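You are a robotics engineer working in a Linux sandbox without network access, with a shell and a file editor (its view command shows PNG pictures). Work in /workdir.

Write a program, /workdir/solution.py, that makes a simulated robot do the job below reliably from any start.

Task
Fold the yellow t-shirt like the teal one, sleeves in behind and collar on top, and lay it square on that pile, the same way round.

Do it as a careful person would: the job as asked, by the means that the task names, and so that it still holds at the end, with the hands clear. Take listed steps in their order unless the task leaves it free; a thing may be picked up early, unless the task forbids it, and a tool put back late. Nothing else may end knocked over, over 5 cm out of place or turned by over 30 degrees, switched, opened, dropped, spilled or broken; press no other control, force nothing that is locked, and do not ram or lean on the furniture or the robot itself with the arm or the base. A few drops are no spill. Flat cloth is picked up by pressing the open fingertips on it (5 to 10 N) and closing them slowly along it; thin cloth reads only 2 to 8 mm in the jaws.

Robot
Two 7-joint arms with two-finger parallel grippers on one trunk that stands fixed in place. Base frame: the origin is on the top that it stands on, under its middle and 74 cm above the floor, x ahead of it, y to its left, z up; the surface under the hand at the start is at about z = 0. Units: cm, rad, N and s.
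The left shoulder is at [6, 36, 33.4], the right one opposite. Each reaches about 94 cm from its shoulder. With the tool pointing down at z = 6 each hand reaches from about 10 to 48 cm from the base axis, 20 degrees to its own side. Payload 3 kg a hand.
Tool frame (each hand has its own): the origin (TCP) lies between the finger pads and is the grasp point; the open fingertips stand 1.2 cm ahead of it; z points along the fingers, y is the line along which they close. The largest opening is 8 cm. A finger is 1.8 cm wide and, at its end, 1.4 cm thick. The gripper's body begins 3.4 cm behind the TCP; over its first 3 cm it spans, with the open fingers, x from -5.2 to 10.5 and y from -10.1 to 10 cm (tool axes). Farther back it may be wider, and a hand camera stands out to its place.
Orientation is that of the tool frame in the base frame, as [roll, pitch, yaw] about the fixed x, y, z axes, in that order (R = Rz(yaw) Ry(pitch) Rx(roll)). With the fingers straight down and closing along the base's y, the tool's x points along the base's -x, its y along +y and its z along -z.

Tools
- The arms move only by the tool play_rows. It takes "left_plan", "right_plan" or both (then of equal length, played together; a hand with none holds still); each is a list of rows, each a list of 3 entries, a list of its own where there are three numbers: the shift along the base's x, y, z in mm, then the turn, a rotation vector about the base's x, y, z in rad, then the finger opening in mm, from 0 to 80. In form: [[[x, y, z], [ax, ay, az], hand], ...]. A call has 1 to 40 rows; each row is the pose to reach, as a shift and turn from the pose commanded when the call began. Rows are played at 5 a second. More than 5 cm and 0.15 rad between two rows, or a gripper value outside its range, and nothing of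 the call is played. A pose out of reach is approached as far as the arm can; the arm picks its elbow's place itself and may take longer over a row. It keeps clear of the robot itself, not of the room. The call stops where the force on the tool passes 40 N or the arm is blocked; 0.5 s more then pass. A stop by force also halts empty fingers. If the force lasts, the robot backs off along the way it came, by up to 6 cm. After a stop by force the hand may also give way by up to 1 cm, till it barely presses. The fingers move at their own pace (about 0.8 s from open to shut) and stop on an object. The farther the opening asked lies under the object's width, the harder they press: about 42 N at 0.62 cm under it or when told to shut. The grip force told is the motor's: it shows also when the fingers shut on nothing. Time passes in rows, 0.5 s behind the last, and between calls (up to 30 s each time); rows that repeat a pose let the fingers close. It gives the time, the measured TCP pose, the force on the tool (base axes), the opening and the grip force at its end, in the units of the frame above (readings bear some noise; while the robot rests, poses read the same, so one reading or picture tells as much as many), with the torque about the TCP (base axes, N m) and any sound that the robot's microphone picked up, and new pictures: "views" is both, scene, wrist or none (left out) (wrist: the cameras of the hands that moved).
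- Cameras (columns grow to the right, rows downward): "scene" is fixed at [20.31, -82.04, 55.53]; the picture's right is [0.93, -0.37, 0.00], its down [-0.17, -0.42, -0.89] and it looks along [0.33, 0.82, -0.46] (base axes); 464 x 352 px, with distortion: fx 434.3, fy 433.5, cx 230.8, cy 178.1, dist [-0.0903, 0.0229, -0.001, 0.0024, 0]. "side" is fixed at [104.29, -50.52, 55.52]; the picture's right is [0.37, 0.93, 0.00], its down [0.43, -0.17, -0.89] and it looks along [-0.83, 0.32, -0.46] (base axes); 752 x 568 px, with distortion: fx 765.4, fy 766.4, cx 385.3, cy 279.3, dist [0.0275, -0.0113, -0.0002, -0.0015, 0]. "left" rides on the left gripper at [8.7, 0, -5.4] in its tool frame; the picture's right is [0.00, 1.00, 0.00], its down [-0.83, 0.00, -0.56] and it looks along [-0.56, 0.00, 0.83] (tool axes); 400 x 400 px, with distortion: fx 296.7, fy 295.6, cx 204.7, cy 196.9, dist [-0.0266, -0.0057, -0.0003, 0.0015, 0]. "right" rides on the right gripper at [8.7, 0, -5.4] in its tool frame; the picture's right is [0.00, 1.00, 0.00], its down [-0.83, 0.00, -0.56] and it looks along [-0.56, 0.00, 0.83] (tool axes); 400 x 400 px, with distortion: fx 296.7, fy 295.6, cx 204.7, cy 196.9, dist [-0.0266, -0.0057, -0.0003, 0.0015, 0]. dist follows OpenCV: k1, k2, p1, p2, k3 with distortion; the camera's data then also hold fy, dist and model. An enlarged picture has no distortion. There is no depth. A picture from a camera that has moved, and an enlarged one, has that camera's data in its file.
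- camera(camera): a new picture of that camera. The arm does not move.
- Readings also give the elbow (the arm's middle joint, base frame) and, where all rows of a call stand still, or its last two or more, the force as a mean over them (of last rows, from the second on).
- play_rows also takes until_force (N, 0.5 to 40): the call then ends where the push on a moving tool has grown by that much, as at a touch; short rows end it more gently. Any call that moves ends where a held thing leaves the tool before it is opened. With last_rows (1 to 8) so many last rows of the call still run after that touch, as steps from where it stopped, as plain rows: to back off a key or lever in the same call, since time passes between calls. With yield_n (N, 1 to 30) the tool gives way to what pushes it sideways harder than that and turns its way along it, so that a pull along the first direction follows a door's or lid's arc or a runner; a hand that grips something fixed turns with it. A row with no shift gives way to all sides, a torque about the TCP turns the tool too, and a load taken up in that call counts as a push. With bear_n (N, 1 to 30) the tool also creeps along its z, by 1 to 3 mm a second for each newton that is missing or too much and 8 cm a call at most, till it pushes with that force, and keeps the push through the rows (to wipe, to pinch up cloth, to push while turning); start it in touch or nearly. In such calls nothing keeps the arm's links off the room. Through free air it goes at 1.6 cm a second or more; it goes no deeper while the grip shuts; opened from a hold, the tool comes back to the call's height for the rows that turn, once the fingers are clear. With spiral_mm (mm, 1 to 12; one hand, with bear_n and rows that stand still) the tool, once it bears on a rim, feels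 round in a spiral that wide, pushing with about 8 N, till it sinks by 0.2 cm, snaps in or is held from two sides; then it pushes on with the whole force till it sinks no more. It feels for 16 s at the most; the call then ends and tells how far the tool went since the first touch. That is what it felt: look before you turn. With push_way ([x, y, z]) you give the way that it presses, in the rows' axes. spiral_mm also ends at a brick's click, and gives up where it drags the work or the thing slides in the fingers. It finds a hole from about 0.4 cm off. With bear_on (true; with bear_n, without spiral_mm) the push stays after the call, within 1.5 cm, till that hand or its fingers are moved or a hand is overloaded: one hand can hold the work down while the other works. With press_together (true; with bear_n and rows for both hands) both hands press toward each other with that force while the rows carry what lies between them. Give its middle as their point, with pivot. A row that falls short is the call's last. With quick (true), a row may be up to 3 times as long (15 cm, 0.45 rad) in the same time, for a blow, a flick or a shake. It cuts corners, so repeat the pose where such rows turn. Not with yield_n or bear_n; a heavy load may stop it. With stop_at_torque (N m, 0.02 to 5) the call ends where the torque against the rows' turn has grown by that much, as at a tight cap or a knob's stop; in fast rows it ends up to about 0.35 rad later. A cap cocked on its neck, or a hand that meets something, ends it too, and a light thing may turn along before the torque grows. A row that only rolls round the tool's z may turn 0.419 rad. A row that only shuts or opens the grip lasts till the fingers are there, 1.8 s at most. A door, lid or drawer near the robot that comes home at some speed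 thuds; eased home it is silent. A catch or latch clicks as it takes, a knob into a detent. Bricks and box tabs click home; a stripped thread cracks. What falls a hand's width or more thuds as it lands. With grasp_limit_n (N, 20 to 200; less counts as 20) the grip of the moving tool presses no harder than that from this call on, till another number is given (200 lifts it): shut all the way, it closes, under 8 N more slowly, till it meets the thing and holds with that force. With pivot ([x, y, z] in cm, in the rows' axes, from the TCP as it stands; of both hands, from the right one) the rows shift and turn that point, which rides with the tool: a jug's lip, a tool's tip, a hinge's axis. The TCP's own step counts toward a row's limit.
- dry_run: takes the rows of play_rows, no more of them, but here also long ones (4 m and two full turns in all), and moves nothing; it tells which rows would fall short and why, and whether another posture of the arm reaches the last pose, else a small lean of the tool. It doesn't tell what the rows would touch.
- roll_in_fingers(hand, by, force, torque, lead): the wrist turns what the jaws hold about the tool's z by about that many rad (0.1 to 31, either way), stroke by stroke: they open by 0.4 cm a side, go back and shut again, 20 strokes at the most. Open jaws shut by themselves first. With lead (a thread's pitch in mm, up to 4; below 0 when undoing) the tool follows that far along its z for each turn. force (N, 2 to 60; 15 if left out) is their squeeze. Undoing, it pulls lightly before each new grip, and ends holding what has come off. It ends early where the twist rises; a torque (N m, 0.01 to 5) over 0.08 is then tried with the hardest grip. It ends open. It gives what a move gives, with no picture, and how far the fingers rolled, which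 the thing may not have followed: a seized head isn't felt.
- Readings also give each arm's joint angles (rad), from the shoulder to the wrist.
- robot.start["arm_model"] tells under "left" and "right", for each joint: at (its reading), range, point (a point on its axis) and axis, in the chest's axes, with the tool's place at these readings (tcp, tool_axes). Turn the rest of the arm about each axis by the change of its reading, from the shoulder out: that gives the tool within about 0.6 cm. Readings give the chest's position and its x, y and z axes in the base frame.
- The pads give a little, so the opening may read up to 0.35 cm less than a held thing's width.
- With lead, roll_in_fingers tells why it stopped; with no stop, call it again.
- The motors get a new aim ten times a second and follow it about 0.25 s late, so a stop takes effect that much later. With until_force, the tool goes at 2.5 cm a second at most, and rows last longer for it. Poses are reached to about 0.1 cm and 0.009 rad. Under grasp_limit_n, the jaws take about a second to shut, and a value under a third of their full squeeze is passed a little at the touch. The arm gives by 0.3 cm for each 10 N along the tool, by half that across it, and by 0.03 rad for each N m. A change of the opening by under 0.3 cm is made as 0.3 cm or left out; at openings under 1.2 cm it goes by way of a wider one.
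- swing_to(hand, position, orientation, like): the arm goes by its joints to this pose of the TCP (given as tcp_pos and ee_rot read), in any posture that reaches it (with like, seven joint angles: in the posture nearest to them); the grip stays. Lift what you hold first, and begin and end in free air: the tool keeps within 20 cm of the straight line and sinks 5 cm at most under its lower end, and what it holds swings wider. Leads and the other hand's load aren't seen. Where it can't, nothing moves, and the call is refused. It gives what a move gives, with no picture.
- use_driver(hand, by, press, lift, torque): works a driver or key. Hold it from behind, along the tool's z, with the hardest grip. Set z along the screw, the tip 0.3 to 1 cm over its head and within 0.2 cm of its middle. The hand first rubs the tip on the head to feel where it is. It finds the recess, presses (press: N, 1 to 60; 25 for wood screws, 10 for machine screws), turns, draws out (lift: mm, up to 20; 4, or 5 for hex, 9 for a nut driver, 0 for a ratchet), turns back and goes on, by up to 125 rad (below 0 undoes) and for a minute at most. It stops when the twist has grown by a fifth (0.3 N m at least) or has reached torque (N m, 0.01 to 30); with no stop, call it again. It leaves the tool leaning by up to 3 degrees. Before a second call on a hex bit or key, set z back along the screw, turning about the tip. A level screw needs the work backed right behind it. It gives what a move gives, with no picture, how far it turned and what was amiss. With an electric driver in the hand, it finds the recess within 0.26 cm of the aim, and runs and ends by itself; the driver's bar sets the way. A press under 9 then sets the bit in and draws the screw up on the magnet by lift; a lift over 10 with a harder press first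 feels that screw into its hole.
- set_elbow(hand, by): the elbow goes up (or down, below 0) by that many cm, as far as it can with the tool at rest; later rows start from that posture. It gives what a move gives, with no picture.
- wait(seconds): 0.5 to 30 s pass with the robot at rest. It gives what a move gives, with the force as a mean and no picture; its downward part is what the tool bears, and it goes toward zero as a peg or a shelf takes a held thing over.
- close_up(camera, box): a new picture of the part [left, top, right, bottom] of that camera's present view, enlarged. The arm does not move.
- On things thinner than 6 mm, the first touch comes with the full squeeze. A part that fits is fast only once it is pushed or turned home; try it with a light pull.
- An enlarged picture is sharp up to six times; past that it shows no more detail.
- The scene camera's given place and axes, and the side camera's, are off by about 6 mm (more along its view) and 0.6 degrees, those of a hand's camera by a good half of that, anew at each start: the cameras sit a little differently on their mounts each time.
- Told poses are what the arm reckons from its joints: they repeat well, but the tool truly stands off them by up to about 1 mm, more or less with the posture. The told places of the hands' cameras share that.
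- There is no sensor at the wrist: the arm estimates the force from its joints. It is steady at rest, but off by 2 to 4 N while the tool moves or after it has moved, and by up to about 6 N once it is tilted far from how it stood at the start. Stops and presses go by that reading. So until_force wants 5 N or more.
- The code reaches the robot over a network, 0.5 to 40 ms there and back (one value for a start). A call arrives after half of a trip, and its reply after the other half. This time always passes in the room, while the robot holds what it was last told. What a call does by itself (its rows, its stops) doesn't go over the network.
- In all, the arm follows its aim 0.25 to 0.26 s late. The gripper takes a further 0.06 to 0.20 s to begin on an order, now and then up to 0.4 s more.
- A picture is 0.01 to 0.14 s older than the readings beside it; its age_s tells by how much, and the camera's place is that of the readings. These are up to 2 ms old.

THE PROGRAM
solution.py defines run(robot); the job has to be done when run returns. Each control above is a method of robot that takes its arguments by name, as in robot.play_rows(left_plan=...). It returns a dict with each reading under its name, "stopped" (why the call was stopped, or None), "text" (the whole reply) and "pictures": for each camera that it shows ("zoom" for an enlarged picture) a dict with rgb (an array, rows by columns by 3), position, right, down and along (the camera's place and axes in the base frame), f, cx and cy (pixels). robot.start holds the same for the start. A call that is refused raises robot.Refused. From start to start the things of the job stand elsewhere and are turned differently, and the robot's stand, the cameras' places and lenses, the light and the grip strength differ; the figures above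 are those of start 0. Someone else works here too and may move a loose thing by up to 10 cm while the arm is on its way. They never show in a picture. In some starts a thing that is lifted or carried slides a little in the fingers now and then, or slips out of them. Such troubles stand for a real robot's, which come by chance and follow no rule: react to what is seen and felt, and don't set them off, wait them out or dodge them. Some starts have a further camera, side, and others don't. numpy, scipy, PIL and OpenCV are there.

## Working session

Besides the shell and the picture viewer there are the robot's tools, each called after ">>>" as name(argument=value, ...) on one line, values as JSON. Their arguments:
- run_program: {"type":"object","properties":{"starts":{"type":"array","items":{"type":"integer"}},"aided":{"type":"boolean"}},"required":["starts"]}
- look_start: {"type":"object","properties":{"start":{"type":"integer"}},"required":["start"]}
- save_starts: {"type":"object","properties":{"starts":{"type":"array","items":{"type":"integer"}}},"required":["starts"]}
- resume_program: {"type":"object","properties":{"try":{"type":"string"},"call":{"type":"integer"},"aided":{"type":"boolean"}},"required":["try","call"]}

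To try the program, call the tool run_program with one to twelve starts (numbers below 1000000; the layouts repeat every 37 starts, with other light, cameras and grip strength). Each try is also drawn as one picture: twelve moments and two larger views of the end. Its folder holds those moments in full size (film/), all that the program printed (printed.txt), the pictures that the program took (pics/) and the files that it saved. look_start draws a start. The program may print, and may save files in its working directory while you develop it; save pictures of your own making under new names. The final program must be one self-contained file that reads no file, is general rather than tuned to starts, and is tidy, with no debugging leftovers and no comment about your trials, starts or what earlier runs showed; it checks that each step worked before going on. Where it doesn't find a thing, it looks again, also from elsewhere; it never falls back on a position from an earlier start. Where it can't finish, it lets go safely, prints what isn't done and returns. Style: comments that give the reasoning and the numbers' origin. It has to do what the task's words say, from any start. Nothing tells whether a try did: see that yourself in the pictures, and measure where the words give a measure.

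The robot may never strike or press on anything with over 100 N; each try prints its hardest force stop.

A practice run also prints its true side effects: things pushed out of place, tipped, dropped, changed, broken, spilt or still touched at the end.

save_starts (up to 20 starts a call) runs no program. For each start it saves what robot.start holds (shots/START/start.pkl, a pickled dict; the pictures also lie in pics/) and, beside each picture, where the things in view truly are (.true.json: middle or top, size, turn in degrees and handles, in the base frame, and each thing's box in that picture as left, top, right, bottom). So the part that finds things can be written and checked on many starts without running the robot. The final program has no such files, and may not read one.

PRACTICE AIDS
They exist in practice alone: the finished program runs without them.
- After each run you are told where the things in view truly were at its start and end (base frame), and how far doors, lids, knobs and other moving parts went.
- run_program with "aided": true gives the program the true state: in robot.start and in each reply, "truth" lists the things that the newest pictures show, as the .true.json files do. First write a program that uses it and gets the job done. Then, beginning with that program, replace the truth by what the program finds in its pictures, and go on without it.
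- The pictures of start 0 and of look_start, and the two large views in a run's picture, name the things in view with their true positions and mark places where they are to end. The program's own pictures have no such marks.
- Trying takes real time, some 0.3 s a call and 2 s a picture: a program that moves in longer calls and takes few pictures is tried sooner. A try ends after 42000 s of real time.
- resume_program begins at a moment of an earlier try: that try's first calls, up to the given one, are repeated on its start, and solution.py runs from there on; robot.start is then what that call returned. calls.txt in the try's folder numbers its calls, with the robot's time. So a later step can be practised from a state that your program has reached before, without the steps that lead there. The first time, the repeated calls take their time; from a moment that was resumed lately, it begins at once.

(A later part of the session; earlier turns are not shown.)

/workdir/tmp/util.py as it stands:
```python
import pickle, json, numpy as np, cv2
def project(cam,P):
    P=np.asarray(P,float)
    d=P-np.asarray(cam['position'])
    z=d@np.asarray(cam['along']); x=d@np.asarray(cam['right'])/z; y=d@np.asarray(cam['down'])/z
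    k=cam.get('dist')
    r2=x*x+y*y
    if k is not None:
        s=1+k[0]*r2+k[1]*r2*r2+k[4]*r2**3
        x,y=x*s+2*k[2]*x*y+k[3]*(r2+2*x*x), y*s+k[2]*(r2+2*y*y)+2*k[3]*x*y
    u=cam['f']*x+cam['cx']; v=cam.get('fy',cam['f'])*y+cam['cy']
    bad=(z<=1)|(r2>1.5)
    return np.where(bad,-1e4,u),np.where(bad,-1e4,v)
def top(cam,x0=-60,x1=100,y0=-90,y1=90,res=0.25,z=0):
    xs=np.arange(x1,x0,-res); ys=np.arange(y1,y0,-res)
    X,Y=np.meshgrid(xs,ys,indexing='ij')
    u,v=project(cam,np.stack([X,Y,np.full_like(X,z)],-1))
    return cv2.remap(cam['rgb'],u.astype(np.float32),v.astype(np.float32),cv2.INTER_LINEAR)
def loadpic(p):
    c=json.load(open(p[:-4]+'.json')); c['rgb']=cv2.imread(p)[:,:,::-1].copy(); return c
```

View /workdir/tmp/a.png

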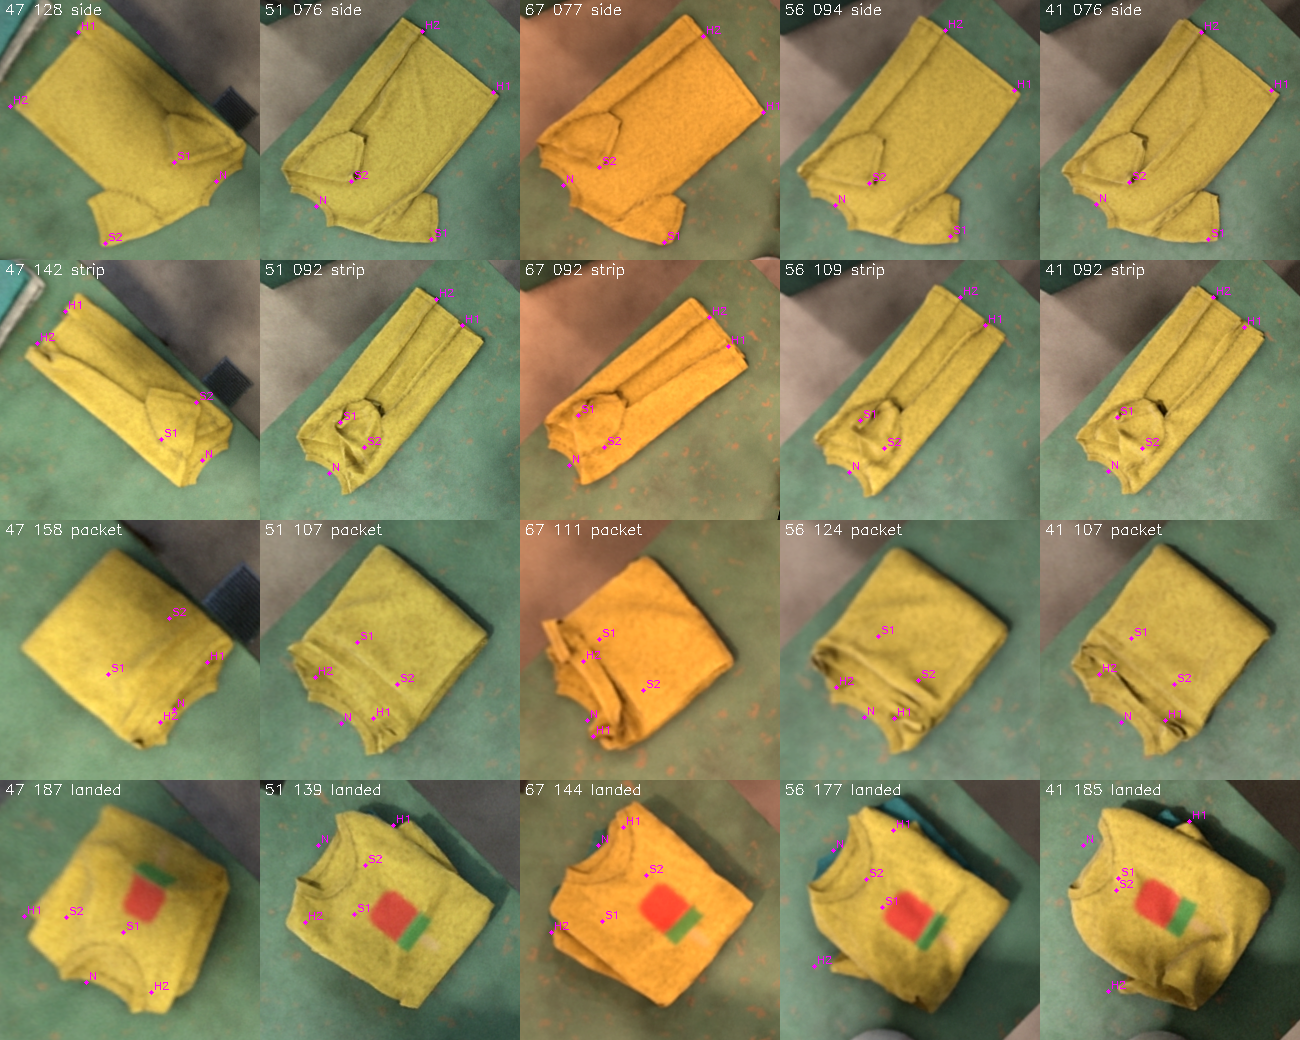

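```bash
cd /workdir && for s in 41 47 51 56 59 67 55; do echo "== $s"; grep -E 'LOOK (packet|landed) (TEAL |TRUTH)|TRANSFER|LANDED|packet size' runs/027_start$s/log.txt | cut -c1-260 | awk '/TRANSFER/{n++} n<2' | tail -8; grep -B3 -m1 TRANSFER runs/027_start$s/log.txt | grep bear | sed -E 's/ e[0-9]+ q\[[^]]*\]//g; s/real=[0-9]+ //' | cut -c1-220; done
```

```text
== 41
packet size [25.74, 26.34] right [9.4, 10.1, 10.6, 12.3, 12.4, 10.4, 10.9] left [-9.1, -11.1, -11.4, -12.5, -13.0, -9.4, -8.6] fold [-11.1, -11.8, -12.2, -12.5, -12.8, -12.9, -13.1] top [10.1, 10.9, 12.4, 12.1, 11.4, 10.9, 12.9]
LANDED pile shift [0.08, -0.06] offset [-0.36, -0.73] turn 18.59 off 3.76 jut 2.14
LOOK landed TRUTH [[19.9, -31.4, 0.1], [42.1, -42.1, 4.6], [34.6, -32.8, 4.3], [33.1, -32.5, 4.6]] neck [38.9, -28.2, 2.6] open 0.35 top 9.9 corners [[33.2, -52.2, 6.2], [44.5, -29.8, 4.4], [29.8, -25.0, 2.2], [17.9, -42.5, 6.7]]
LOOK landed TEAL [32.2, -39.1, 3.1] -41.0
packet size [25.64, 26.42] right [9.3, 10.0, 10.7, 12.4, 12.2, 10.5, 11.0] left [-8.8, -11.0, -11.6, -12.3, -13.1, -9.3, -8.6] fold [-11.1, -11.8, -12.1, -12.5, -12.8, -13.0, -13.3] top [10.4, 10.8, 12.6, 12.1, 11.4, 10.8, 12.8]
LANDED pile shift [0.14, 0.11] offset [-0.51, -0.86] turn 18.94 off 3.88 jut 2.0
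LOOK landed TRUTH [[19.9, -31.4, 0.1], [42.1, -42.1, 4.6], [34.6, -32.8, 4.3], [33.1, -32.5, 4.6]] neck [38.9, -28.2, 2.6] open 0.35 top 9.9 corners [[33.2, -52.2, 6.2], [44.5, -29.8, 4.4], [29.8, -25.0, 2.2], [17.9, -42.5, 6.7]]
LOOK landed TEAL [32.2, -39.1, 3.1] -41.0
m84 t=231.0 rows=4 l:[49.1, 1.1, 2.1, -1.2, -0.0, -0.0] F[-1.8, -2.9, 7.4] w0.45 {'bear_n': 8, 'push_way': [0, 0, -1]} 
== 47
packet size [19.05, 21.45] right [9.0, 9.2, 9.3, 9.5, 9.5, 9.4, 9.4] left [-8.9, -9.1, -9.3, -9.5, -9.5, -9.4, -9.6] fold [-10.2, -10.4, -10.3, -10.3, -10.5, -10.6, -10.6] top [9.5, 9.5, 10.8, 10.1, 9.6, 9.8, 10.1]
TRANSFER flips True
LOOK landed TRUTH [[41.7, 20.0, 3.0], [51.7, 36.5, 5.1], [49.5, 23.6, 5.7], [51.5, 31.0, 4.7]] neck [43.0, 28.4, 4.3] open 0.31 top 7.4 corners [[66.6, 26.9, 5.2], [49.2, 37.0, 6.0], [39.4, 20.1, 4.2], [58.6, 11.6, 5.3]]
packet size [22.81, 23.92] right [10.1, 9.2, 9.5, 9.5, 11.1, 11.5, 11.4] left [-8.9, -9.5, -10.0, -10.5, -10.9, -11.3, -10.7] fold [-11.4, -12.0, -11.7, -11.8, -11.5, -11.5, -11.2] top [10.5, 10.4, 10.5, 11.4, 11.9, 11.3, 10.7]
LANDED pile shift [-0.83, -0.87] offset [-0.23, -0.62] turn -4.34 off 2.25 jut 1.99
LOOK landed TRUTH [[41.7, 20.0, 3.0], [51.7, 36.5, 5.1], [49.5, 23.6, 5.7], [51.5, 31.0, 4.7]] neck [43.0, 28.4, 4.3] open 0.31 top 7.4 corners [[66.6, 26.9, 5.2], [49.2, 37.0, 6.0], [39.4, 20.1, 4.2], [58.6, 11.6, 5.3]]
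packet size [22.83, 23.52] right [8.8, 10.0, 10.7, 10.9, 11.1, 11.5, 10.9] left [-8.9, -9.1, -10.4, -11.0, -11.2, -11.5, -11.1] fold [-11.6, -11.6, -11.7, -11.8, -11.7, -11.8, -11.3] top [10.8, 10.4, 10.5, 11.0, 11.9, 11.1, 10.3]
LANDED pile shift [0.17, -0.04] offset [0.01, -0.47] turn -1.76 off 2.11 jut 0.78
m101 t=298.3 rows=4 l:[49.2, 3.3, 1.8, -3.9, -0.2, 0.2] F[-1.4, 0.8, 8.2] w0.68 r:[36.7, 14.2, 2.2, -0.2, 0.2, -0.1] F[-0.3, -0.8, 7.5] w0.69 {'bear_n': 8, 'push_way': [0, 0, -1]} 
== 51
packet size [22.22, 24.88] right [8.6, 9.0, 9.8, 10.7, 11.4, 11.4, 8.5] left [-9.5, -9.9, -10.0, -10.4, -10.6, -10.8, -10.0] fold [-11.8, -12.0, -12.1, -12.2, -12.4, -12.5, -12.3] top [9.9, 11.1, 10.9, 10.7, 10.8, 12.1, 11.2]
LANDED pile shift [0.15, -0.28] offset [0.29, 0.15] turn 0.58 off 2.2 jut 2.21
LOOK landed TRUTH [[36.6, -25.9, 4.7], [49.3, -37.4, 4.9], [37.7, -32.4, 4.7], [44.1, -33.8, 5.2]] neck [46.7, -27.7, 4.3] open 0.31 top 7.7 corners [[39.1, -50.7, 5.9], [51.3, -29.1, 4.8], [36.3, -23.1, 5.9], [25.4, -40.4, 5.8]]
packet size [22.18, 24.71] right [8.9, 9.1, 9.8, 10.6, 11.3, 11.5, 8.4] left [-9.4, -9.9, -10.0, -10.4, -10.6, -10.6, -10.0] fold [-11.9, -12.0, -12.1, -12.2, -12.3, -12.3, -12.0] top [10.1, 11.3, 11.0, 10.8, 10.9, 12.2, 11.9]
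LANDED pile shift [-0.19, 0.01] offset [0.4, 0.12] turn -0.33 off 2.37 jut 2.06
LOOK landed TRUTH [[37.5, -25.8, 4.6], [50.3, -38.2, 5.0], [39.2, -32.1, 4.7], [45.0, -33.9, 5.2]] neck [47.7, -28.9, 4.3] open 0.3 top 7.5 corners [[38.7, -50.2, 5.1], [52.5, -33.4, 5.1], [37.8, -23.5, 6.3], [26.4, -39.5, 2.9]]
packet size [22.22, 23.36] right [8.6, 9.3, 10.0, 10.6, 10.8, 10.8, 10.3] left [-8.6, -9.2, -9.9, -10.5, -11.3, -11.2, -9.2] fold [-11.1, -11.6, -11.2, -10.9, -11.2, -11.2, -11.7] top [8.1, 9.5, 9.0, 9.4, 11.0, 10.8, 9.9]
LANDED pile shift [0.89, 0.07] offset [0.53, 1.24] turn -13.09 off 2.92 jut 1.21
m76 t=209.4 rows=4 l:[48.1, 1.7, 1.8, -2.3, -0.0, -0.0] F[0.1, 2.5, 9.1] w0.43 r:[37.3, -11.5, 2.1, 0.9, 0.0, 0.0] F[1.8, 1.8, 8.1] w0.72 {'bear_n': 8, 'push_way': [0, 0, -1]} 
== 56
LANDED pile shift [0.08, -0.08] offset [0.11, -1.14] turn 12.4 off 3.09 jut 2.22
LOOK landed TRUTH [[22.8, -28.7, 0.6], [40.6, -39.1, 5.1], [30.6, -37.6, 4.8], [34.2, -35.5, 5.7]] neck [38.0, -31.2, 4.3] open 0.32 top 7.4 corners [[31.7, -54.2, 5.0], [44.3, -35.2, 5.8], [22.8, -28.7, 0.6], [16.7, -43.6, 4.5]]
packet size [23.59, 25.03] right [9.5, 10.0, 10.0, 10.4, 10.7, 11.5, 9.9] left [-9.9, -10.0, -10.0, -10.6, -11.8, -12.1, -7.5] fold [-11.9, -12.0, -12.0, -12.0, -12.0, -12.4, -12.5] top [8.3, 10.8, 11.7, 11.0, 10.8, 11.2, 12.6]
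LANDED pile shift [-0.02, -0.02] offset [0.12, -1.12] turn 12.16 off 3.11 jut 2.24
LOOK landed TRUTH [[22.8, -28.7, 0.6], [40.6, -39.1, 5.1], [30.6, -37.6, 4.8], [34.2, -35.5, 5.7]] neck [38.0, -31.2, 4.3] open 0.32 top 7.4 corners [[31.7, -54.2, 5.0], [44.3, -35.2, 5.8], [22.8, -28.7, 0.6], [16.7, -43.6, 4.5]]
packet size [23.55, 25.02] right [9.7, 9.9, 10.1, 10.3, 10.9, 11.5, 9.9] left [-9.9, -10.0, -10.0, -10.6, -11.7, -12.2, -7.6] fold [-11.8, -12.1, -12.0, -12.0, -12.0, -12.3, -12.5] top [8.1, 10.7, 11.9, 10.9, 10.9, 11.2, 12.6]
LANDED pile shift [-0.04, -0.0] offset [0.13, -1.15] turn 11.94 off 3.07 jut 2.32
LOOK landed TRUTH [[22.8, -28.7, 0.6], [40.6, -39.1, 5.1], [30.6, -37.6, 4.8], [34.2, -35.5, 5.7]] neck [38.0, -31.2, 4.3] open 0.32 top 7.4 corners [[31.7, -54.2, 5.0], [44.3, -35.2, 5.8], [22.8, -28.7, 0.6], [16.7, -43.6, 4.5]]
m94 t=267.2 rows=4 l:[49.7, 1.0, 2.0, -1.2, -0.0, -0.0] F[-4.0, -3.6, 7.7] w0.63 {'bear_n': 8, 'push_way': [0, 0, -1]} 
== 59
LOOK landed TEAL [32.4, -38.2, 3.1] -41.0
packet size [22.74, 23.23] right [10.3, 10.3, 10.4, 10.5, 11.1, 11.4, 11.3] left [-9.8, -10.3, -10.5, -10.9, -11.2, -11.3, -11.2] fold [-11.0, -10.9, -10.7, -11.1, -11.2, -11.6, -11.2] top [9.2, 10.7, 10.4, 10.1, 10.6, 11.5, 10.6]
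LANDED pile shift [-0.0, 0.07] offset [-0.26, 0.06] turn -2.25 off 1.96 jut 0.87
LOOK landed TRUTH [[29.2, -25.7, 0.2], [41.8, -37.9, 5.1], [27.8, -35.6, 4.7], [34.0, -37.6, 5.4]] neck [38.5, -30.5, 4.3] open 0.29 top 8.9 corners [[32.0, -52.0, 7.9], [44.4, -35.8, 5.0], [29.1, -25.2, 3.6], [17.3, -39.3, 5.5]]
LOOK landed TEAL [32.4, -38.2, 3.1] -41.0
packet size [22.77, 23.18] right [10.2, 10.3, 10.2, 10.5, 11.0, 11.4, 11.3] left [-10.0, -10.4, -10.6, -10.9, -11.1, -11.3, -11.2] fold [-10.8, -11.1, -11.5, -11.6, -11.6, -11.6, -11.2] top [9.5, 11.0, 10.7, 10.4, 10.7, 11.6, 10.8]
LANDED pile shift [-0.08, 0.09] offset [-0.16, -0.23] turn -1.12 off 1.92 jut 1.13
LOOK landed TRUTH [[29.2, -25.7, 0.2], [41.8, -37.9, 5.1], [27.8, -35.6, 4.7], [34.0, -37.6, 5.4]] neck [38.5, -30.5, 4.3] open 0.29 top 8.9 corners [[32.0, -52.0, 7.9], [44.4, -35.8, 5.0], [29.1, -25.2, 3.6], [17.3, -39.3, 5.5]]
m87 t=248.2 rows=4 l:[16.3, 0.8, 2.1, -0.2, 0.0, -0.0] F[-0.2, -1.6, 9.7] w0.45 r:[29.5, -9.8, 2.0, 2.5, -0.0, 0.0] F[-0.4, -3.5, 7.5] w0.62 {'bear_n': 8, 'push_way': [0, 0, -1]} 
== 67
LANDED pile shift [-0.02, 0.26] offset [-0.36, -3.07] turn -2.27 off 4.06 jut 1.29
LOOK landed TRUTH [[33.8, -23.5, 4.3], [47.7, -32.9, 5.3], [35.4, -30.2, 4.6], [41.0, -35.7, 5.3]] neck [43.4, -29.2, 4.4] open 0.28 top 7.3 corners [[36.7, -49.4, 3.2], [50.3, -34.1, 6.2], [33.3, -23.1, 3.1], [23.6, -39.1, 3.8]]
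packet size [22.35, 21.08] right [9.5, 9.7, 10.0, 10.0, 10.4, 10.7, 11.4] left [-9.6, -9.8, -9.7, -10.2, -10.6, -10.9, -10.8] fold [-10.1, -10.1, -10.4, -10.5, -6.3, -9.3, -10.5] top [9.2, 10.1, 10.2, 9.6, 9.6, 10.5, 10.3]
LANDED pile shift [0.03, -0.03] offset [-0.44, -3.07] turn -2.07 off 4.14 jut 1.34
LOOK landed TRUTH [[33.8, -23.5, 4.3], [47.7, -32.9, 5.3], [35.4, -30.2, 4.6], [41.0, -35.7, 5.3]] neck [43.4, -29.2, 4.4] open 0.28 top 7.3 corners [[36.7, -49.4, 3.2], [50.3, -34.1, 6.2], [33.3, -23.1, 3.1], [23.6, -39.1, 3.8]]
packet size [22.31, 21.09] right [9.5, 9.7, 9.9, 10.1, 10.3, 10.7, 11.3] left [-9.4, -9.7, -9.8, -10.1, -10.6, -10.8, -10.9] fold [-10.1, -10.2, -10.4, -10.5, -6.3, -9.3, -10.5] top [9.2, 10.1, 10.1, 9.7, 9.6, 10.5, 10.4]
LANDED pile shift [0.0, 0.19] offset [-0.42, -3.3] turn -2.14 off 4.34 jut 1.33
LOOK landed TRUTH [[33.8, -23.5, 4.3], [47.7, -32.9, 5.3], [35.4, -30.2, 4.6], [41.0, -35.7, 5.3]] neck [43.4, -29.2, 4.4] open 0.28 top 7.3 corners [[36.7, -49.4, 3.2], [50.3, -34.1, 6.2], [33.3, -23.1, 3.1], [23.6, -39.1, 3.8]]
m79 t=230.0 rows=4 l:[50.2, -4.3, 2.1, -2.5, 0.0, -0.0] F[1.3, -2.0, 8.0] w0.4 r:[37.2, -14.5, 2.0, 0.7, 0.0, 0.0] F[-1.1, -2.2, 7.8] w0.6 {'bear_n': 8, 'push_way': [0, 0, -1]} 
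== 55
LOOK landed TRUTH [[33.1, -19.2, 4.3], [46.7, -27.3, 5.0], [31.9, -26.4, 5.4], [40.6, -29.8, 5.9]] neck [43.5, -22.8, 4.3] open 0.29 top 7.7 corners [[37.6, -43.2, 5.3], [49.2, -26.1, 6.1], [30.3, -18.4, 3.4], [22.9, -35.0, 5.8]]
packet size [21.89, 23.45] right [9.2, 9.8, 9.7, 10.2, 10.4, 10.6, 11.0] left [-9.9, -9.6, -9.7, -10.5, -10.7, -10.9, -10.7] fold [-11.3, -11.7, -11.7, -11.7, -11.7, -11.6, -11.0] top [9.3, 10.2, 11.1, 10.3, 10.1, 10.4, 11.8]
LANDED pile shift [-0.02, 0.03] offset [0.28, -0.1] turn -0.16 off 1.78 jut 1.02
LOOK landed TRUTH [[33.1, -19.2, 4.3], [46.7, -27.3, 5.0], [31.9, -26.4, 5.4], [40.6, -29.8, 5.9]] neck [43.5, -22.8, 4.3] open 0.29 top 7.7 corners [[37.6, -43.2, 5.3], [49.2, -26.1, 6.1], [30.3, -18.4, 3.4], [22.9, -35.0, 5.8]]
LOOK packet TRUTH [[11.9, -12.4, 4.7], [16.0, -16.6, 4.0], [10.3, -7.4, 1.6], [19.6, -14.4, 1.1]] neck [12.4, -20.4, 0.2] open 0.24 top 5.8 corners [[18.0, -24.5, 0.6], [29.2, -8.3, 1.8], [14.6, 1.2, 1.0], [5.5, -11.2, 3.4]]
packet size [18.77, 20.09] right [9.0, 9.1, 9.0, 9.1, 9.0, 9.1, 9.3] left [-9.0, -9.1, -9.2, -9.1, -9.0, -9.2, -9.5] fold [-10.0, -10.1, -9.9, -9.7, -9.5, -9.2, -8.8] top [10.1, 9.7, 9.3, 9.4, 10.0, 9.2, 8.0]
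LOOK packet TRUTH [[11.9, -12.4, 4.7], [16.0, -16.6, 4.0], [10.3, -7.4, 1.6], [19.6, -14.4, 1.1]] neck [12.4, -20.4, 0.2] open 0.24 top 5.8 corners [[18.0, -24.5, 0.6], [29.2, -8.3, 1.8], [14.6, 1.2, 1.0], [5.5, -11.2, 3.4]]
packet size [18.7, 20.16] right [9.0, 9.1, 9.1, 9.2, 9.0, 9.1, 9.3] left [-9.1, -9.1, -9.1, -9.0, -9.0, -9.1, -9.4] fold [-10.0, -10.1, -10.0, -9.6, -9.5, -9.2, -8.9] top [10.0, 9.6, 9.2, 9.3, 10.0, 9.4, 7.9]
m87 t=242.8 rows=4 l:[15.9, 1.3, 2.0, -0.6, 0.0, -0.0] F[3.1, 2.3, 7.6] w0.55 r:[29.0, -8.5, 2.0, 2.5, 0.0, 0.0] F[1.1, -0.6, 8.1] w0.55 {'bear_n': 8, 'push_way': [0, 0, -1]} 
```

```bash
cd /workdir && cat tmp/base.py tmp/t70.py tmp/t87.py; cat tmp/watch.py; cat tmp/seq.py
```

```text
import sys,pickle,numpy as np
sys.path.insert(0,'/workdir/tmp')
src=''.join(open(f'/workdir/dev/{f}.py').read() for f in ('a_core','b_arms','c_plan','d_shirt','e_see','f_moves','g_job'))
class L_:
    def __call__(s,*a): pass
LOG=L_()
exec(src)
LAY=pickle.load(open('/workdir/tmp/layouts.pkl','rb')); LAY[25].update(ways=LAY[26]['ways'],edges=LAY[26]['edges'])
def room_of(n,by=(0,0)):
    l=LAY[n]; e=l['edges'].copy()
    if n==21: e[2]=5
    elif l['pile'][1]<0: e[1]=120-e[3]
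    else: e[2]=120-e[0]
    f=Frame(l['pile'][:2],l['collar'])
    return Room(l['ways'],e,Frame(f(by),f.angle))
exec(open('/workdir/tmp/base.py').read())
import time
def show(room,s,home):
    parts=[round(min(e+Plan(room,facing(placed(s.frame,t)),twists=TWISTS[:3]).cost for e,t in st),1) for st in s.lay.later]
    dc=docking_costs(room,s.frame(s.lay.packet))
    return f"{s.total:.1f} @{s.frame([0,-21.5]).round().tolist()} {np.degrees(s.frame.angle):.0f} s{s.frame.sign} d{s.lay.drag} own{s.total-s.cost:.1f} {[float(p) for p in parts]} dock{home.local(room.docks[dc.argmin()][1].origin).round().tolist()} {dc.min():.1f}"
for n in map(int,sys.argv[1:]):
    r0=room_of(n); home=r0.pile
    t=time.time()
    for room in waiting_rooms(r0):
        room.docks=find_docks(room,home)
        best=sorted([s for h in HANDS for s in find_sites(room,side_lays(h,room),12)[:2]],key=lambda s:s.total)
        print(n,home.local(room.pile.origin).round().tolist(),*[show(room,s,home) for s in best[:1]],sep=' | ',flush=True)
        if best[0].total<1.5: break
    print('   cpu',round(time.time()-t,1))
import sys,re,ast,glob,os
sys.path.insert(0,'/workdir/tmp')
import watch
from base import *
def states(d):
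    prev='start'; out=[]; room=None
    for l in open(d+'/log.txt'):
        if l.startswith('END LAY'): prev=l.split()[2]
        elif l.startswith('WIDE'): prev='wide'
        elif l.startswith('SIDE'): prev='side'
        elif l.startswith('SETBACK'): prev='setback'
        m=re.match(r'LOOK (\w+) PICS (\d+)',l)
        if m: out.append([prev,m[1],m[2],None])
        m=re.match(r'LOOK \w+ TRUTH (\[\[.*\]\]) neck (\[.*?\])',l)
        if m and out: out[-1][3]=np.array(ast.literal_eval(m[1])+[ast.literal_eval(m[2])])
    return out
if __name__=='__main__':
  ims=[]; n=int(sys.argv[3]); cols=int(sys.argv[2]); half=33
  for d in sys.argv[4:]:
    s=int(d.split('start')[1]); room=room_of(s%37)
    for prev,stage,num,tr in states(d):
        if not re.fullmatch(sys.argv[1],prev) or tr is None: continue
        pics=watch.load(d,num); c=tr[:,:2].mean(0)
        shape=Shape(pics,c,(lambda xy: room.height(xy)+0.5) if room.pile.origin[1]<0 else 0.5); c=(shape.points.max(0)+shape.points.min(0))/2
        tops=find_tops(shape); corners=shape.corners()
        good=[k for k in corners if k.flaw<0.8 and all(length(k.apex-top(CUFF))>11 for _,top in tops)]
        hem=[(round(float(length(a.apex-b.apex)),1)) for a,b in itertools.permutations(good,2) for frame in [Frame(b.apex,bearing(a.apex-b.apex)+np.pi/2)]
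             if abs(length(a.apex-b.apex)-32.6)<2 and all(frame.axes[1]@sum(k.edges)>0.7 and abs(k.edges@frame.axes[0]).max()>0.95 for k in (a,b))]
        sides=[(int(col.sign),round(f,2),[round(g,2) for g,t in tops if t.sign==col.sign]) for f,col,h in find_flat_sides(shape,good)]
        print(d[5:8],s,num,prev,'hem',hem,'sides',sides,'H flaws',[min([round(float(k.flaw),2) for k in corners if length(k.apex-p[:2])<4]+[9]) for p in tr[:2]],'edge',room.inside_edge(tr[:2,:2]).round(),'z',tr[:2,2],'area',round(shape.area))
        im=watch.view(pics[0],c,half,n); cv2.putText(im,f'{s} {num} {prev} '+('HEM' if hem else ''),(4,14),0,0.5,(255,255,255))
        px=lambda q:(int((half-(q[1]-c[1]))*n/2/half),int((half-(q[0]-c[0]))*n/2/half))
        for name,q in zip(('H2','H1','S1','S2','N'),tr): cv2.putText(im,name,px(q),0,0.35,(255,0,255))
        for k in corners:
            if k.flaw<1.3: cv2.circle(im,px(k.apex),4,(0,0,255) if k.flaw<0.8 else (255,0,0),1)
        ims.append(im)
  ims+=[np.zeros_like(ims[0])]*(-len(ims)%cols)
  cv2.imwrite('/workdir/tmp/a.png',np.vstack([np.hstack(ims[i:i+cols]) for i in range(0,len(ims),cols)])[:,:,::-1])
import sys,glob,os,re,ast,numpy as np,cv2
sys.path.insert(0,'/workdir/dev'); sys.path.insert(0,'/workdir/tmp')
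from a_core import *
import util
def entries(d,pat):
    out=[];last=None
    for l in open(d+'/log.txt'):
        m=re.match(r'(.*) PICS (\d+)',l)
        if m and re.search(pat,m.group(1)): last=[m.group(1),m.group(2),None]; out.append(last)
        elif m: last=None
        m=re.match(r'(.*) TRUTH (\[\[.*\]\]) neck (\[.*?\])',l)
        if m and last: last[2]=ast.literal_eval(m.group(2))+[ast.literal_eval(m.group(3))]
    keep=[]
    for e in out:
        if keep and e[2] and keep[-1][2] and abs(np.array(e[2])-keep[-1][2]).max()<1.0 and e[0]==keep[-1][0]: continue
        keep.append(e)
    return keep
def view(a,c,half,n,z=0.5):
    res=2*half/n; g=(np.arange(n)*res-half)
    P=np.array(c)+(-g)[:,None,None]*unit(0.)+g[None,:,None]*unit(-np.pi/2)
    u,v=project(a,np.dstack([P,np.full((n,n),z)])); im=cv2.remap(a['rgb'],u,v,cv2.INTER_CUBIC)
    ok=im.sum(-1)>0
    return np.ascontiguousarray(np.clip(im*(170/np.percentile(im[ok],85)),0,255).astype(np.uint8))
def load(d,num):
    return [util.loadpic(f) for k in (num,'%03d'%(int(num)-1)) for f in glob.glob(f'{d}/pics/{k}_*.png') if 'left' in f or 'right' in f]
if __name__=='__main__':
    pat,cols,n=sys.argv[1],int(sys.argv[2]),int(sys.argv[3]); half=float(os.environ.get('HALF',32))
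    ims=[]
    for d in sys.argv[4:]:
        for tag,num,tr in entries(d,pat):
            for a in load(d,num)[:1]:
                z=5.5 if 'END' in tag else 0.5
                g=Grid((35,-5),60,0.5); m=largest(g.sample(a,is_yellow(a['rgb']),z)>0.5); p=g.xy[m]; c=(p.max(0)+p.min(0))/2 if len(p) else np.array((35,0))
                im=view(a,c,half,n,z); cv2.putText(im,d.split('_start')[1]+' '+num+' '+tag.split()[-1],(4,14),0,0.5,(255,255,255))
                for name,q in zip(('H2','H1','S1','S2','N'),tr or []):
                    u,v=int((half-(q[1]-c[1]))*n/2/half),int((half-(q[0]-c[0]))*n/2/half)
                    col=(255,0,255) if q[2]<4 and q[2]>-1 else (0,255,255)
                    cv2.circle(im,(u,v),2,col,-1); cv2.putText(im,name,(u+3,v-3),0,0.35,col)
                ims.append(im)
    ims+=[np.zeros_like(ims[0])]*(-len(ims)%cols)
    cv2.imwrite('/workdir/tmp/a.png',np.vstack([np.hstack(ims[i:i+cols]) for i in range(0,len(ims),cols)])[:,:,::-1])
import sys,re
for d in sys.argv[1:]:
    t='0'; out=[]
    for l in open(d+'/log.txt'):
        m=re.match(r'm\d+ t=(\d+)',l)
        if m: t=m[1]
        if l.startswith('CONE'): out.append(f"{t}:cone"+('H' if 'True' in l else ''))
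        elif l.startswith('WIDE'): out.append('wide')
        elif l.startswith('END LAY'): out.append(f"{t}:"+l.split()[2])
        elif l.startswith('SIDE'): out.append(f"{t}:side"+('' if 'last True' in l else '*'))
        elif l.startswith('SETBACK'): out.append('!'+l.split(None,1)[1][:18].strip())
        elif re.match('LOOK (strip|packet|landed) PICS',l): out.append(f"{t}:"+l.split()[1].upper())
        elif re.match('DRAW|PUSH|DONE|FAILED|GIVE',l): out.append(f"{t}:"+l.split()[0])
        elif re.match('LOOK open TRUTH',l): out.append('('+re.search(r'\] open (\S+)',l)[1]+')')
    print(d.split('start')[-1],' '.join(out),'end',t)
```

```bash
cd /workdir && for s in 41 47 51 56 59 67 55; do echo "== $s"; grep -E ' TEAL |TRANSFER|^PUSH |   pile ' runs/027_start$s/log.txt | awk '/TRANSFER/{n++} n<2' | uniq | tail -7 | cut -c1-120; done; echo; grep -c 'has been moved' runs/02[47]_start*/log.txt | tr '\n' ' '; echo; grep -h -m3 'dry ' runs/027_start50/log.txt | cut -c1-300; grep -h 'blocked' runs/027_start*/log.txt | grep '^m' | sed -E 's/ e[0-9]+ q\[[^]]*\]//g; s/real=[0-9]+ //' | cut -c1-260 | head -30
```

```text
== 41
LOOK open TEAL [26.6, -46.6, 3.1] -42.0
   pile inf None
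   pile 0.4 ([0.2, 0.9], np.float64(2.4))
   pile 0.33 ([-0.1, 0.0], np.float64(0.2))
   pile inf None
WATCH cone TEAL [26.6, -46.6, 3.1] -42.0
   pile inf None
== 47
   pile inf None
PUSH left [-16.96, 0.19] lean 0.0 yaw 1.57 at [10.15, -0.0]
   pile 0.15 ([-0.3, -0.6], np.float64(3.9))
PUSHED TEAL [52.5, 25.8, 3.1] 59.0
   pile 0.19 ([-0.5, -0.0], np.float64(0.2))
TRANSFER flips True
HANG TEAL [52.5, 25.8, 3.1] 59.0
== 51
   pile 0.25 ([-0.2, 0.2], np.float64(-0.3))
PUSH right [0.22, 16.13] lean 0.53 yaw -3.14 at [-0.66, -12.69]
   pile 0.14 ([-0.2, 0.4], np.float64(5.3))
PUSHED TEAL [40.1, -35.0, 3.1] -37.0
   pile 0.14 ([-0.4, 0.6], np.float64(-0.1))
TRANSFER flips True
HANG TEAL [40.1, -35.0, 3.1] -37.0
== 56
LOOK landed TEAL [33.9, -39.3, 3.1] -43.0
WATCH cone TEAL [33.9, -39.3, 3.1] -43.0
   pile 0.3 ([2.1, 2.4], np.float64(0.7))
PUSH right [0.11, -10.44] lean 0.45 yaw 0.0 at [0.01, 12.69]
   pile 0.37 ([0.9, 0.7], np.float64(6.1))
   pile 0.45 ([-0.0, 0.0], np.float64(0.3))
   pile 0.52 ([-0.1, 0.0], np.float64(0.4))
== 59
   pile 0.1 ([-0.9, 0.6], np.float64(2.6))
PUSHED TEAL [32.4, -38.2, 3.1] -41.0
   pile 0.44 ([-0.0, 0.0], np.float64(-0.2))
TRANSFER flips True
HANG TEAL [32.4, -38.2, 3.1] -41.0
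LOOK landed TEAL [32.4, -38.2, 3.1] -41.0
   pile inf None
== 67
   pile inf None
LOOK open TEAL [23.7, -49.3, 3.1] -38.0
   pile inf None
WATCH cone TEAL [23.7, -48.7, 3.1] -37.0
   pile inf None
WATCH cone TEAL [23.7, -48.7, 3.1] -37.0
   pile 0.51 ([-2.2, 1.6], np.float64(10.6))
== 55
PUSH right [5.13, 13.27] lean 0.53 yaw -3.14 at [-0.78, -12.75]
   pile 0.11 ([-2.9, -0.3], np.float64(13.5))
PUSHED TEAL [30.8, -33.7, 3.1] -29.0
PUSH right [5.26, 9.46] lean 0.53 yaw -3.14 at [-0.8, -12.75]
   pile 0.13 ([-4.3, -0.6], np.float64(17.7))
PUSHED TEAL [34.4, -27.9, 3.1] -25.0
   pile 0.21 ([-0.4, 0.4], np.float64(0.8))

runs/024_start37/log.txt:0 runs/024_start38/log.txt:0 runs/024_start40/log.txt:0 runs/024_start42/log.txt:0 runs/024_start44/log.txt:0 runs/024_start45/log.txt:0 runs/024_start46/log.txt:0 runs/024_start48/log.txt:0 runs/024_start49/log.txt:0 runs/024_start52/log.txt:0 runs/024_start63/log.txt:0 runs/024_start67/log.txt:0 runs/027_start41/log.txt:0 runs/027_start43/log.txt:0 runs/027_start47/log.txt:0 runs/027_start50/log.txt:0 runs/027_start51/log.txt:0 runs/027_start54/log.txt:0 runs/027_start55/log.txt:0 runs/027_start56/log.txt:0 runs/027_start57/log.txt:0 runs/027_start59/log.txt:0 runs/027_start60/log.txt:0 runs/027_start67/log.txt:0 
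   dry left stop 7 of 10 [11.9, 22.3, 29.2, -1.0, -0.3, 0.1] ["the arm would meet the robot's body; short by 0.9 cm and 0.017 rad"]
   dry left stop 7 of 10 [11.8, 22.4, 29.2, -1.0, -0.2, -0.0] ['joint 2, 4 at its end (1 is at the shoulder); short by 5.5 cm and 0.122 rad']
   dry left stop 7 of 10 [14.8, 23.9, 26.6, -1.5, -0.3, 0.1] ["the arm would meet the robot's body; short by 2.9 cm and 0.052 rad"]
m261 t=663.4 rows=3 l:[39.1, 51.5, 14.8, -2.3, -0.2, -0.2] F[-1.0, -1.3, 0.4] w5.51 ERR5.5 r:[30.4, 30.3, 15.1, 0.9, -0.0, -0.0] F[1.3, 1.6, 1.6] w5.47 ERR6.7  stopped in row 3 (left hand): the arm was blocked (arm near the other arm); the commanded pose is no
m266 t=676.3 rows=3 l:[39.4, 48.0, 12.0, -2.3, -0.2, -0.2] F[-1.5, -2.2, 1.5] w5.51 ERR1.8 r:[27.9, 31.8, 12.3, 0.9, 0.1, 0.1] F[0.5, 1.7, 1.6] w5.47 ERR2.7  stopped in row 3 (left hand): the arm was blocked (arm near the other arm); the commanded pose is now 
m271 t=688.9 rows=3 l:[39.2, 47.4, 14.2, -2.3, -0.2, -0.2] F[0.2, -2.3, 0.3] w5.51 ERR4.1 r:[28.8, 29.7, 14.4, 0.9, 0.1, 0.1] F[2.8, -1.0, 2.7] w5.47 ERR6.0  stopped in row 3 (left hand): the arm was blocked (arm near the other arm); the commanded pose is now 
m276 t=701.4 rows=3 l:[39.2, 47.6, 13.7, -2.3, -0.2, -0.2] F[-1.3, -3.1, 0.4] w5.51 ERR3.6 r:[28.8, 30.1, 14.0, 0.9, 0.1, 0.1] F[1.3, 0.0, -0.4] w5.47 ERR5.3  stopped in row 3 (left hand): the arm was blocked (arm near the other arm); the commanded pose is now
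m281 t=713.8 rows=3 l:[39.1, 52.4, 16.4, -2.3, -0.2, -0.2] F[-0.1, -0.8, 1.0] w5.51 ERR7.3 r:[31.0, 29.0, 16.8, 0.9, -0.0, -0.0] F[0.5, 0.8, -0.5] w5.47 ERR9.0  stopped in row 2 (left hand): the arm was blocked (arm near the other arm); the commanded pose is n
m286 t=726.6 rows=3 l:[39.2, 47.5, 14.0, -2.3, -0.2, -0.2] F[-0.9, -1.5, -0.8] w5.51 ERR4.0 r:[29.0, 29.8, 14.4, 0.9, 0.1, 0.1] F[1.4, 0.7, 0.5] w5.47 ERR5.8  stopped in row 3 (left hand): the arm was blocked (arm near the other arm); the commanded pose is now
m361 t=925.5 rows=3 l:[22.6, -32.7, 7.5, -0.4, 0.1, -0.5] F[2.0, 2.1, 2.1] w3.2 ERR12.0 r:[38.0, -40.5, 7.0, 2.7, -0.2, 0.1] F[-0.7, -1.6, -0.9] w3.24 ERR12.0  stopped in row 1 (left hand): the arm was blocked (arm near the other arm); the commanded pose is no
m97 t=277.5 rows=8 l:[22.6, -39.2, 8.9, 0.3, -0.3, -0.1] F[1.9, -4.0, 0.5] w0.52 ERR2.6 r:[34.3, -50.8, 8.5, 2.4, -0.5, 0.3] F[-3.5, 4.2, -3.2] w0.65 ERR2.0  stopped in row 8 (left hand): the arm was blocked (arm near the robot's body); the commanded pose is n
m90 t=256.1 rows=1 l:[21.9, -37.4, 9.9, -0.2, -0.3, 0.0] F[-1.9, -1.4, -1.4] w0.43 ERR3.3 r:[34.7, -49.3, 9.1, 2.4, -0.5, 0.2] F[-2.1, 1.7, -1.7] w0.59 ERR2.3  stopped in row 1 (left hand): the arm was blocked (arm near the other arm); the commanded pose is no
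```

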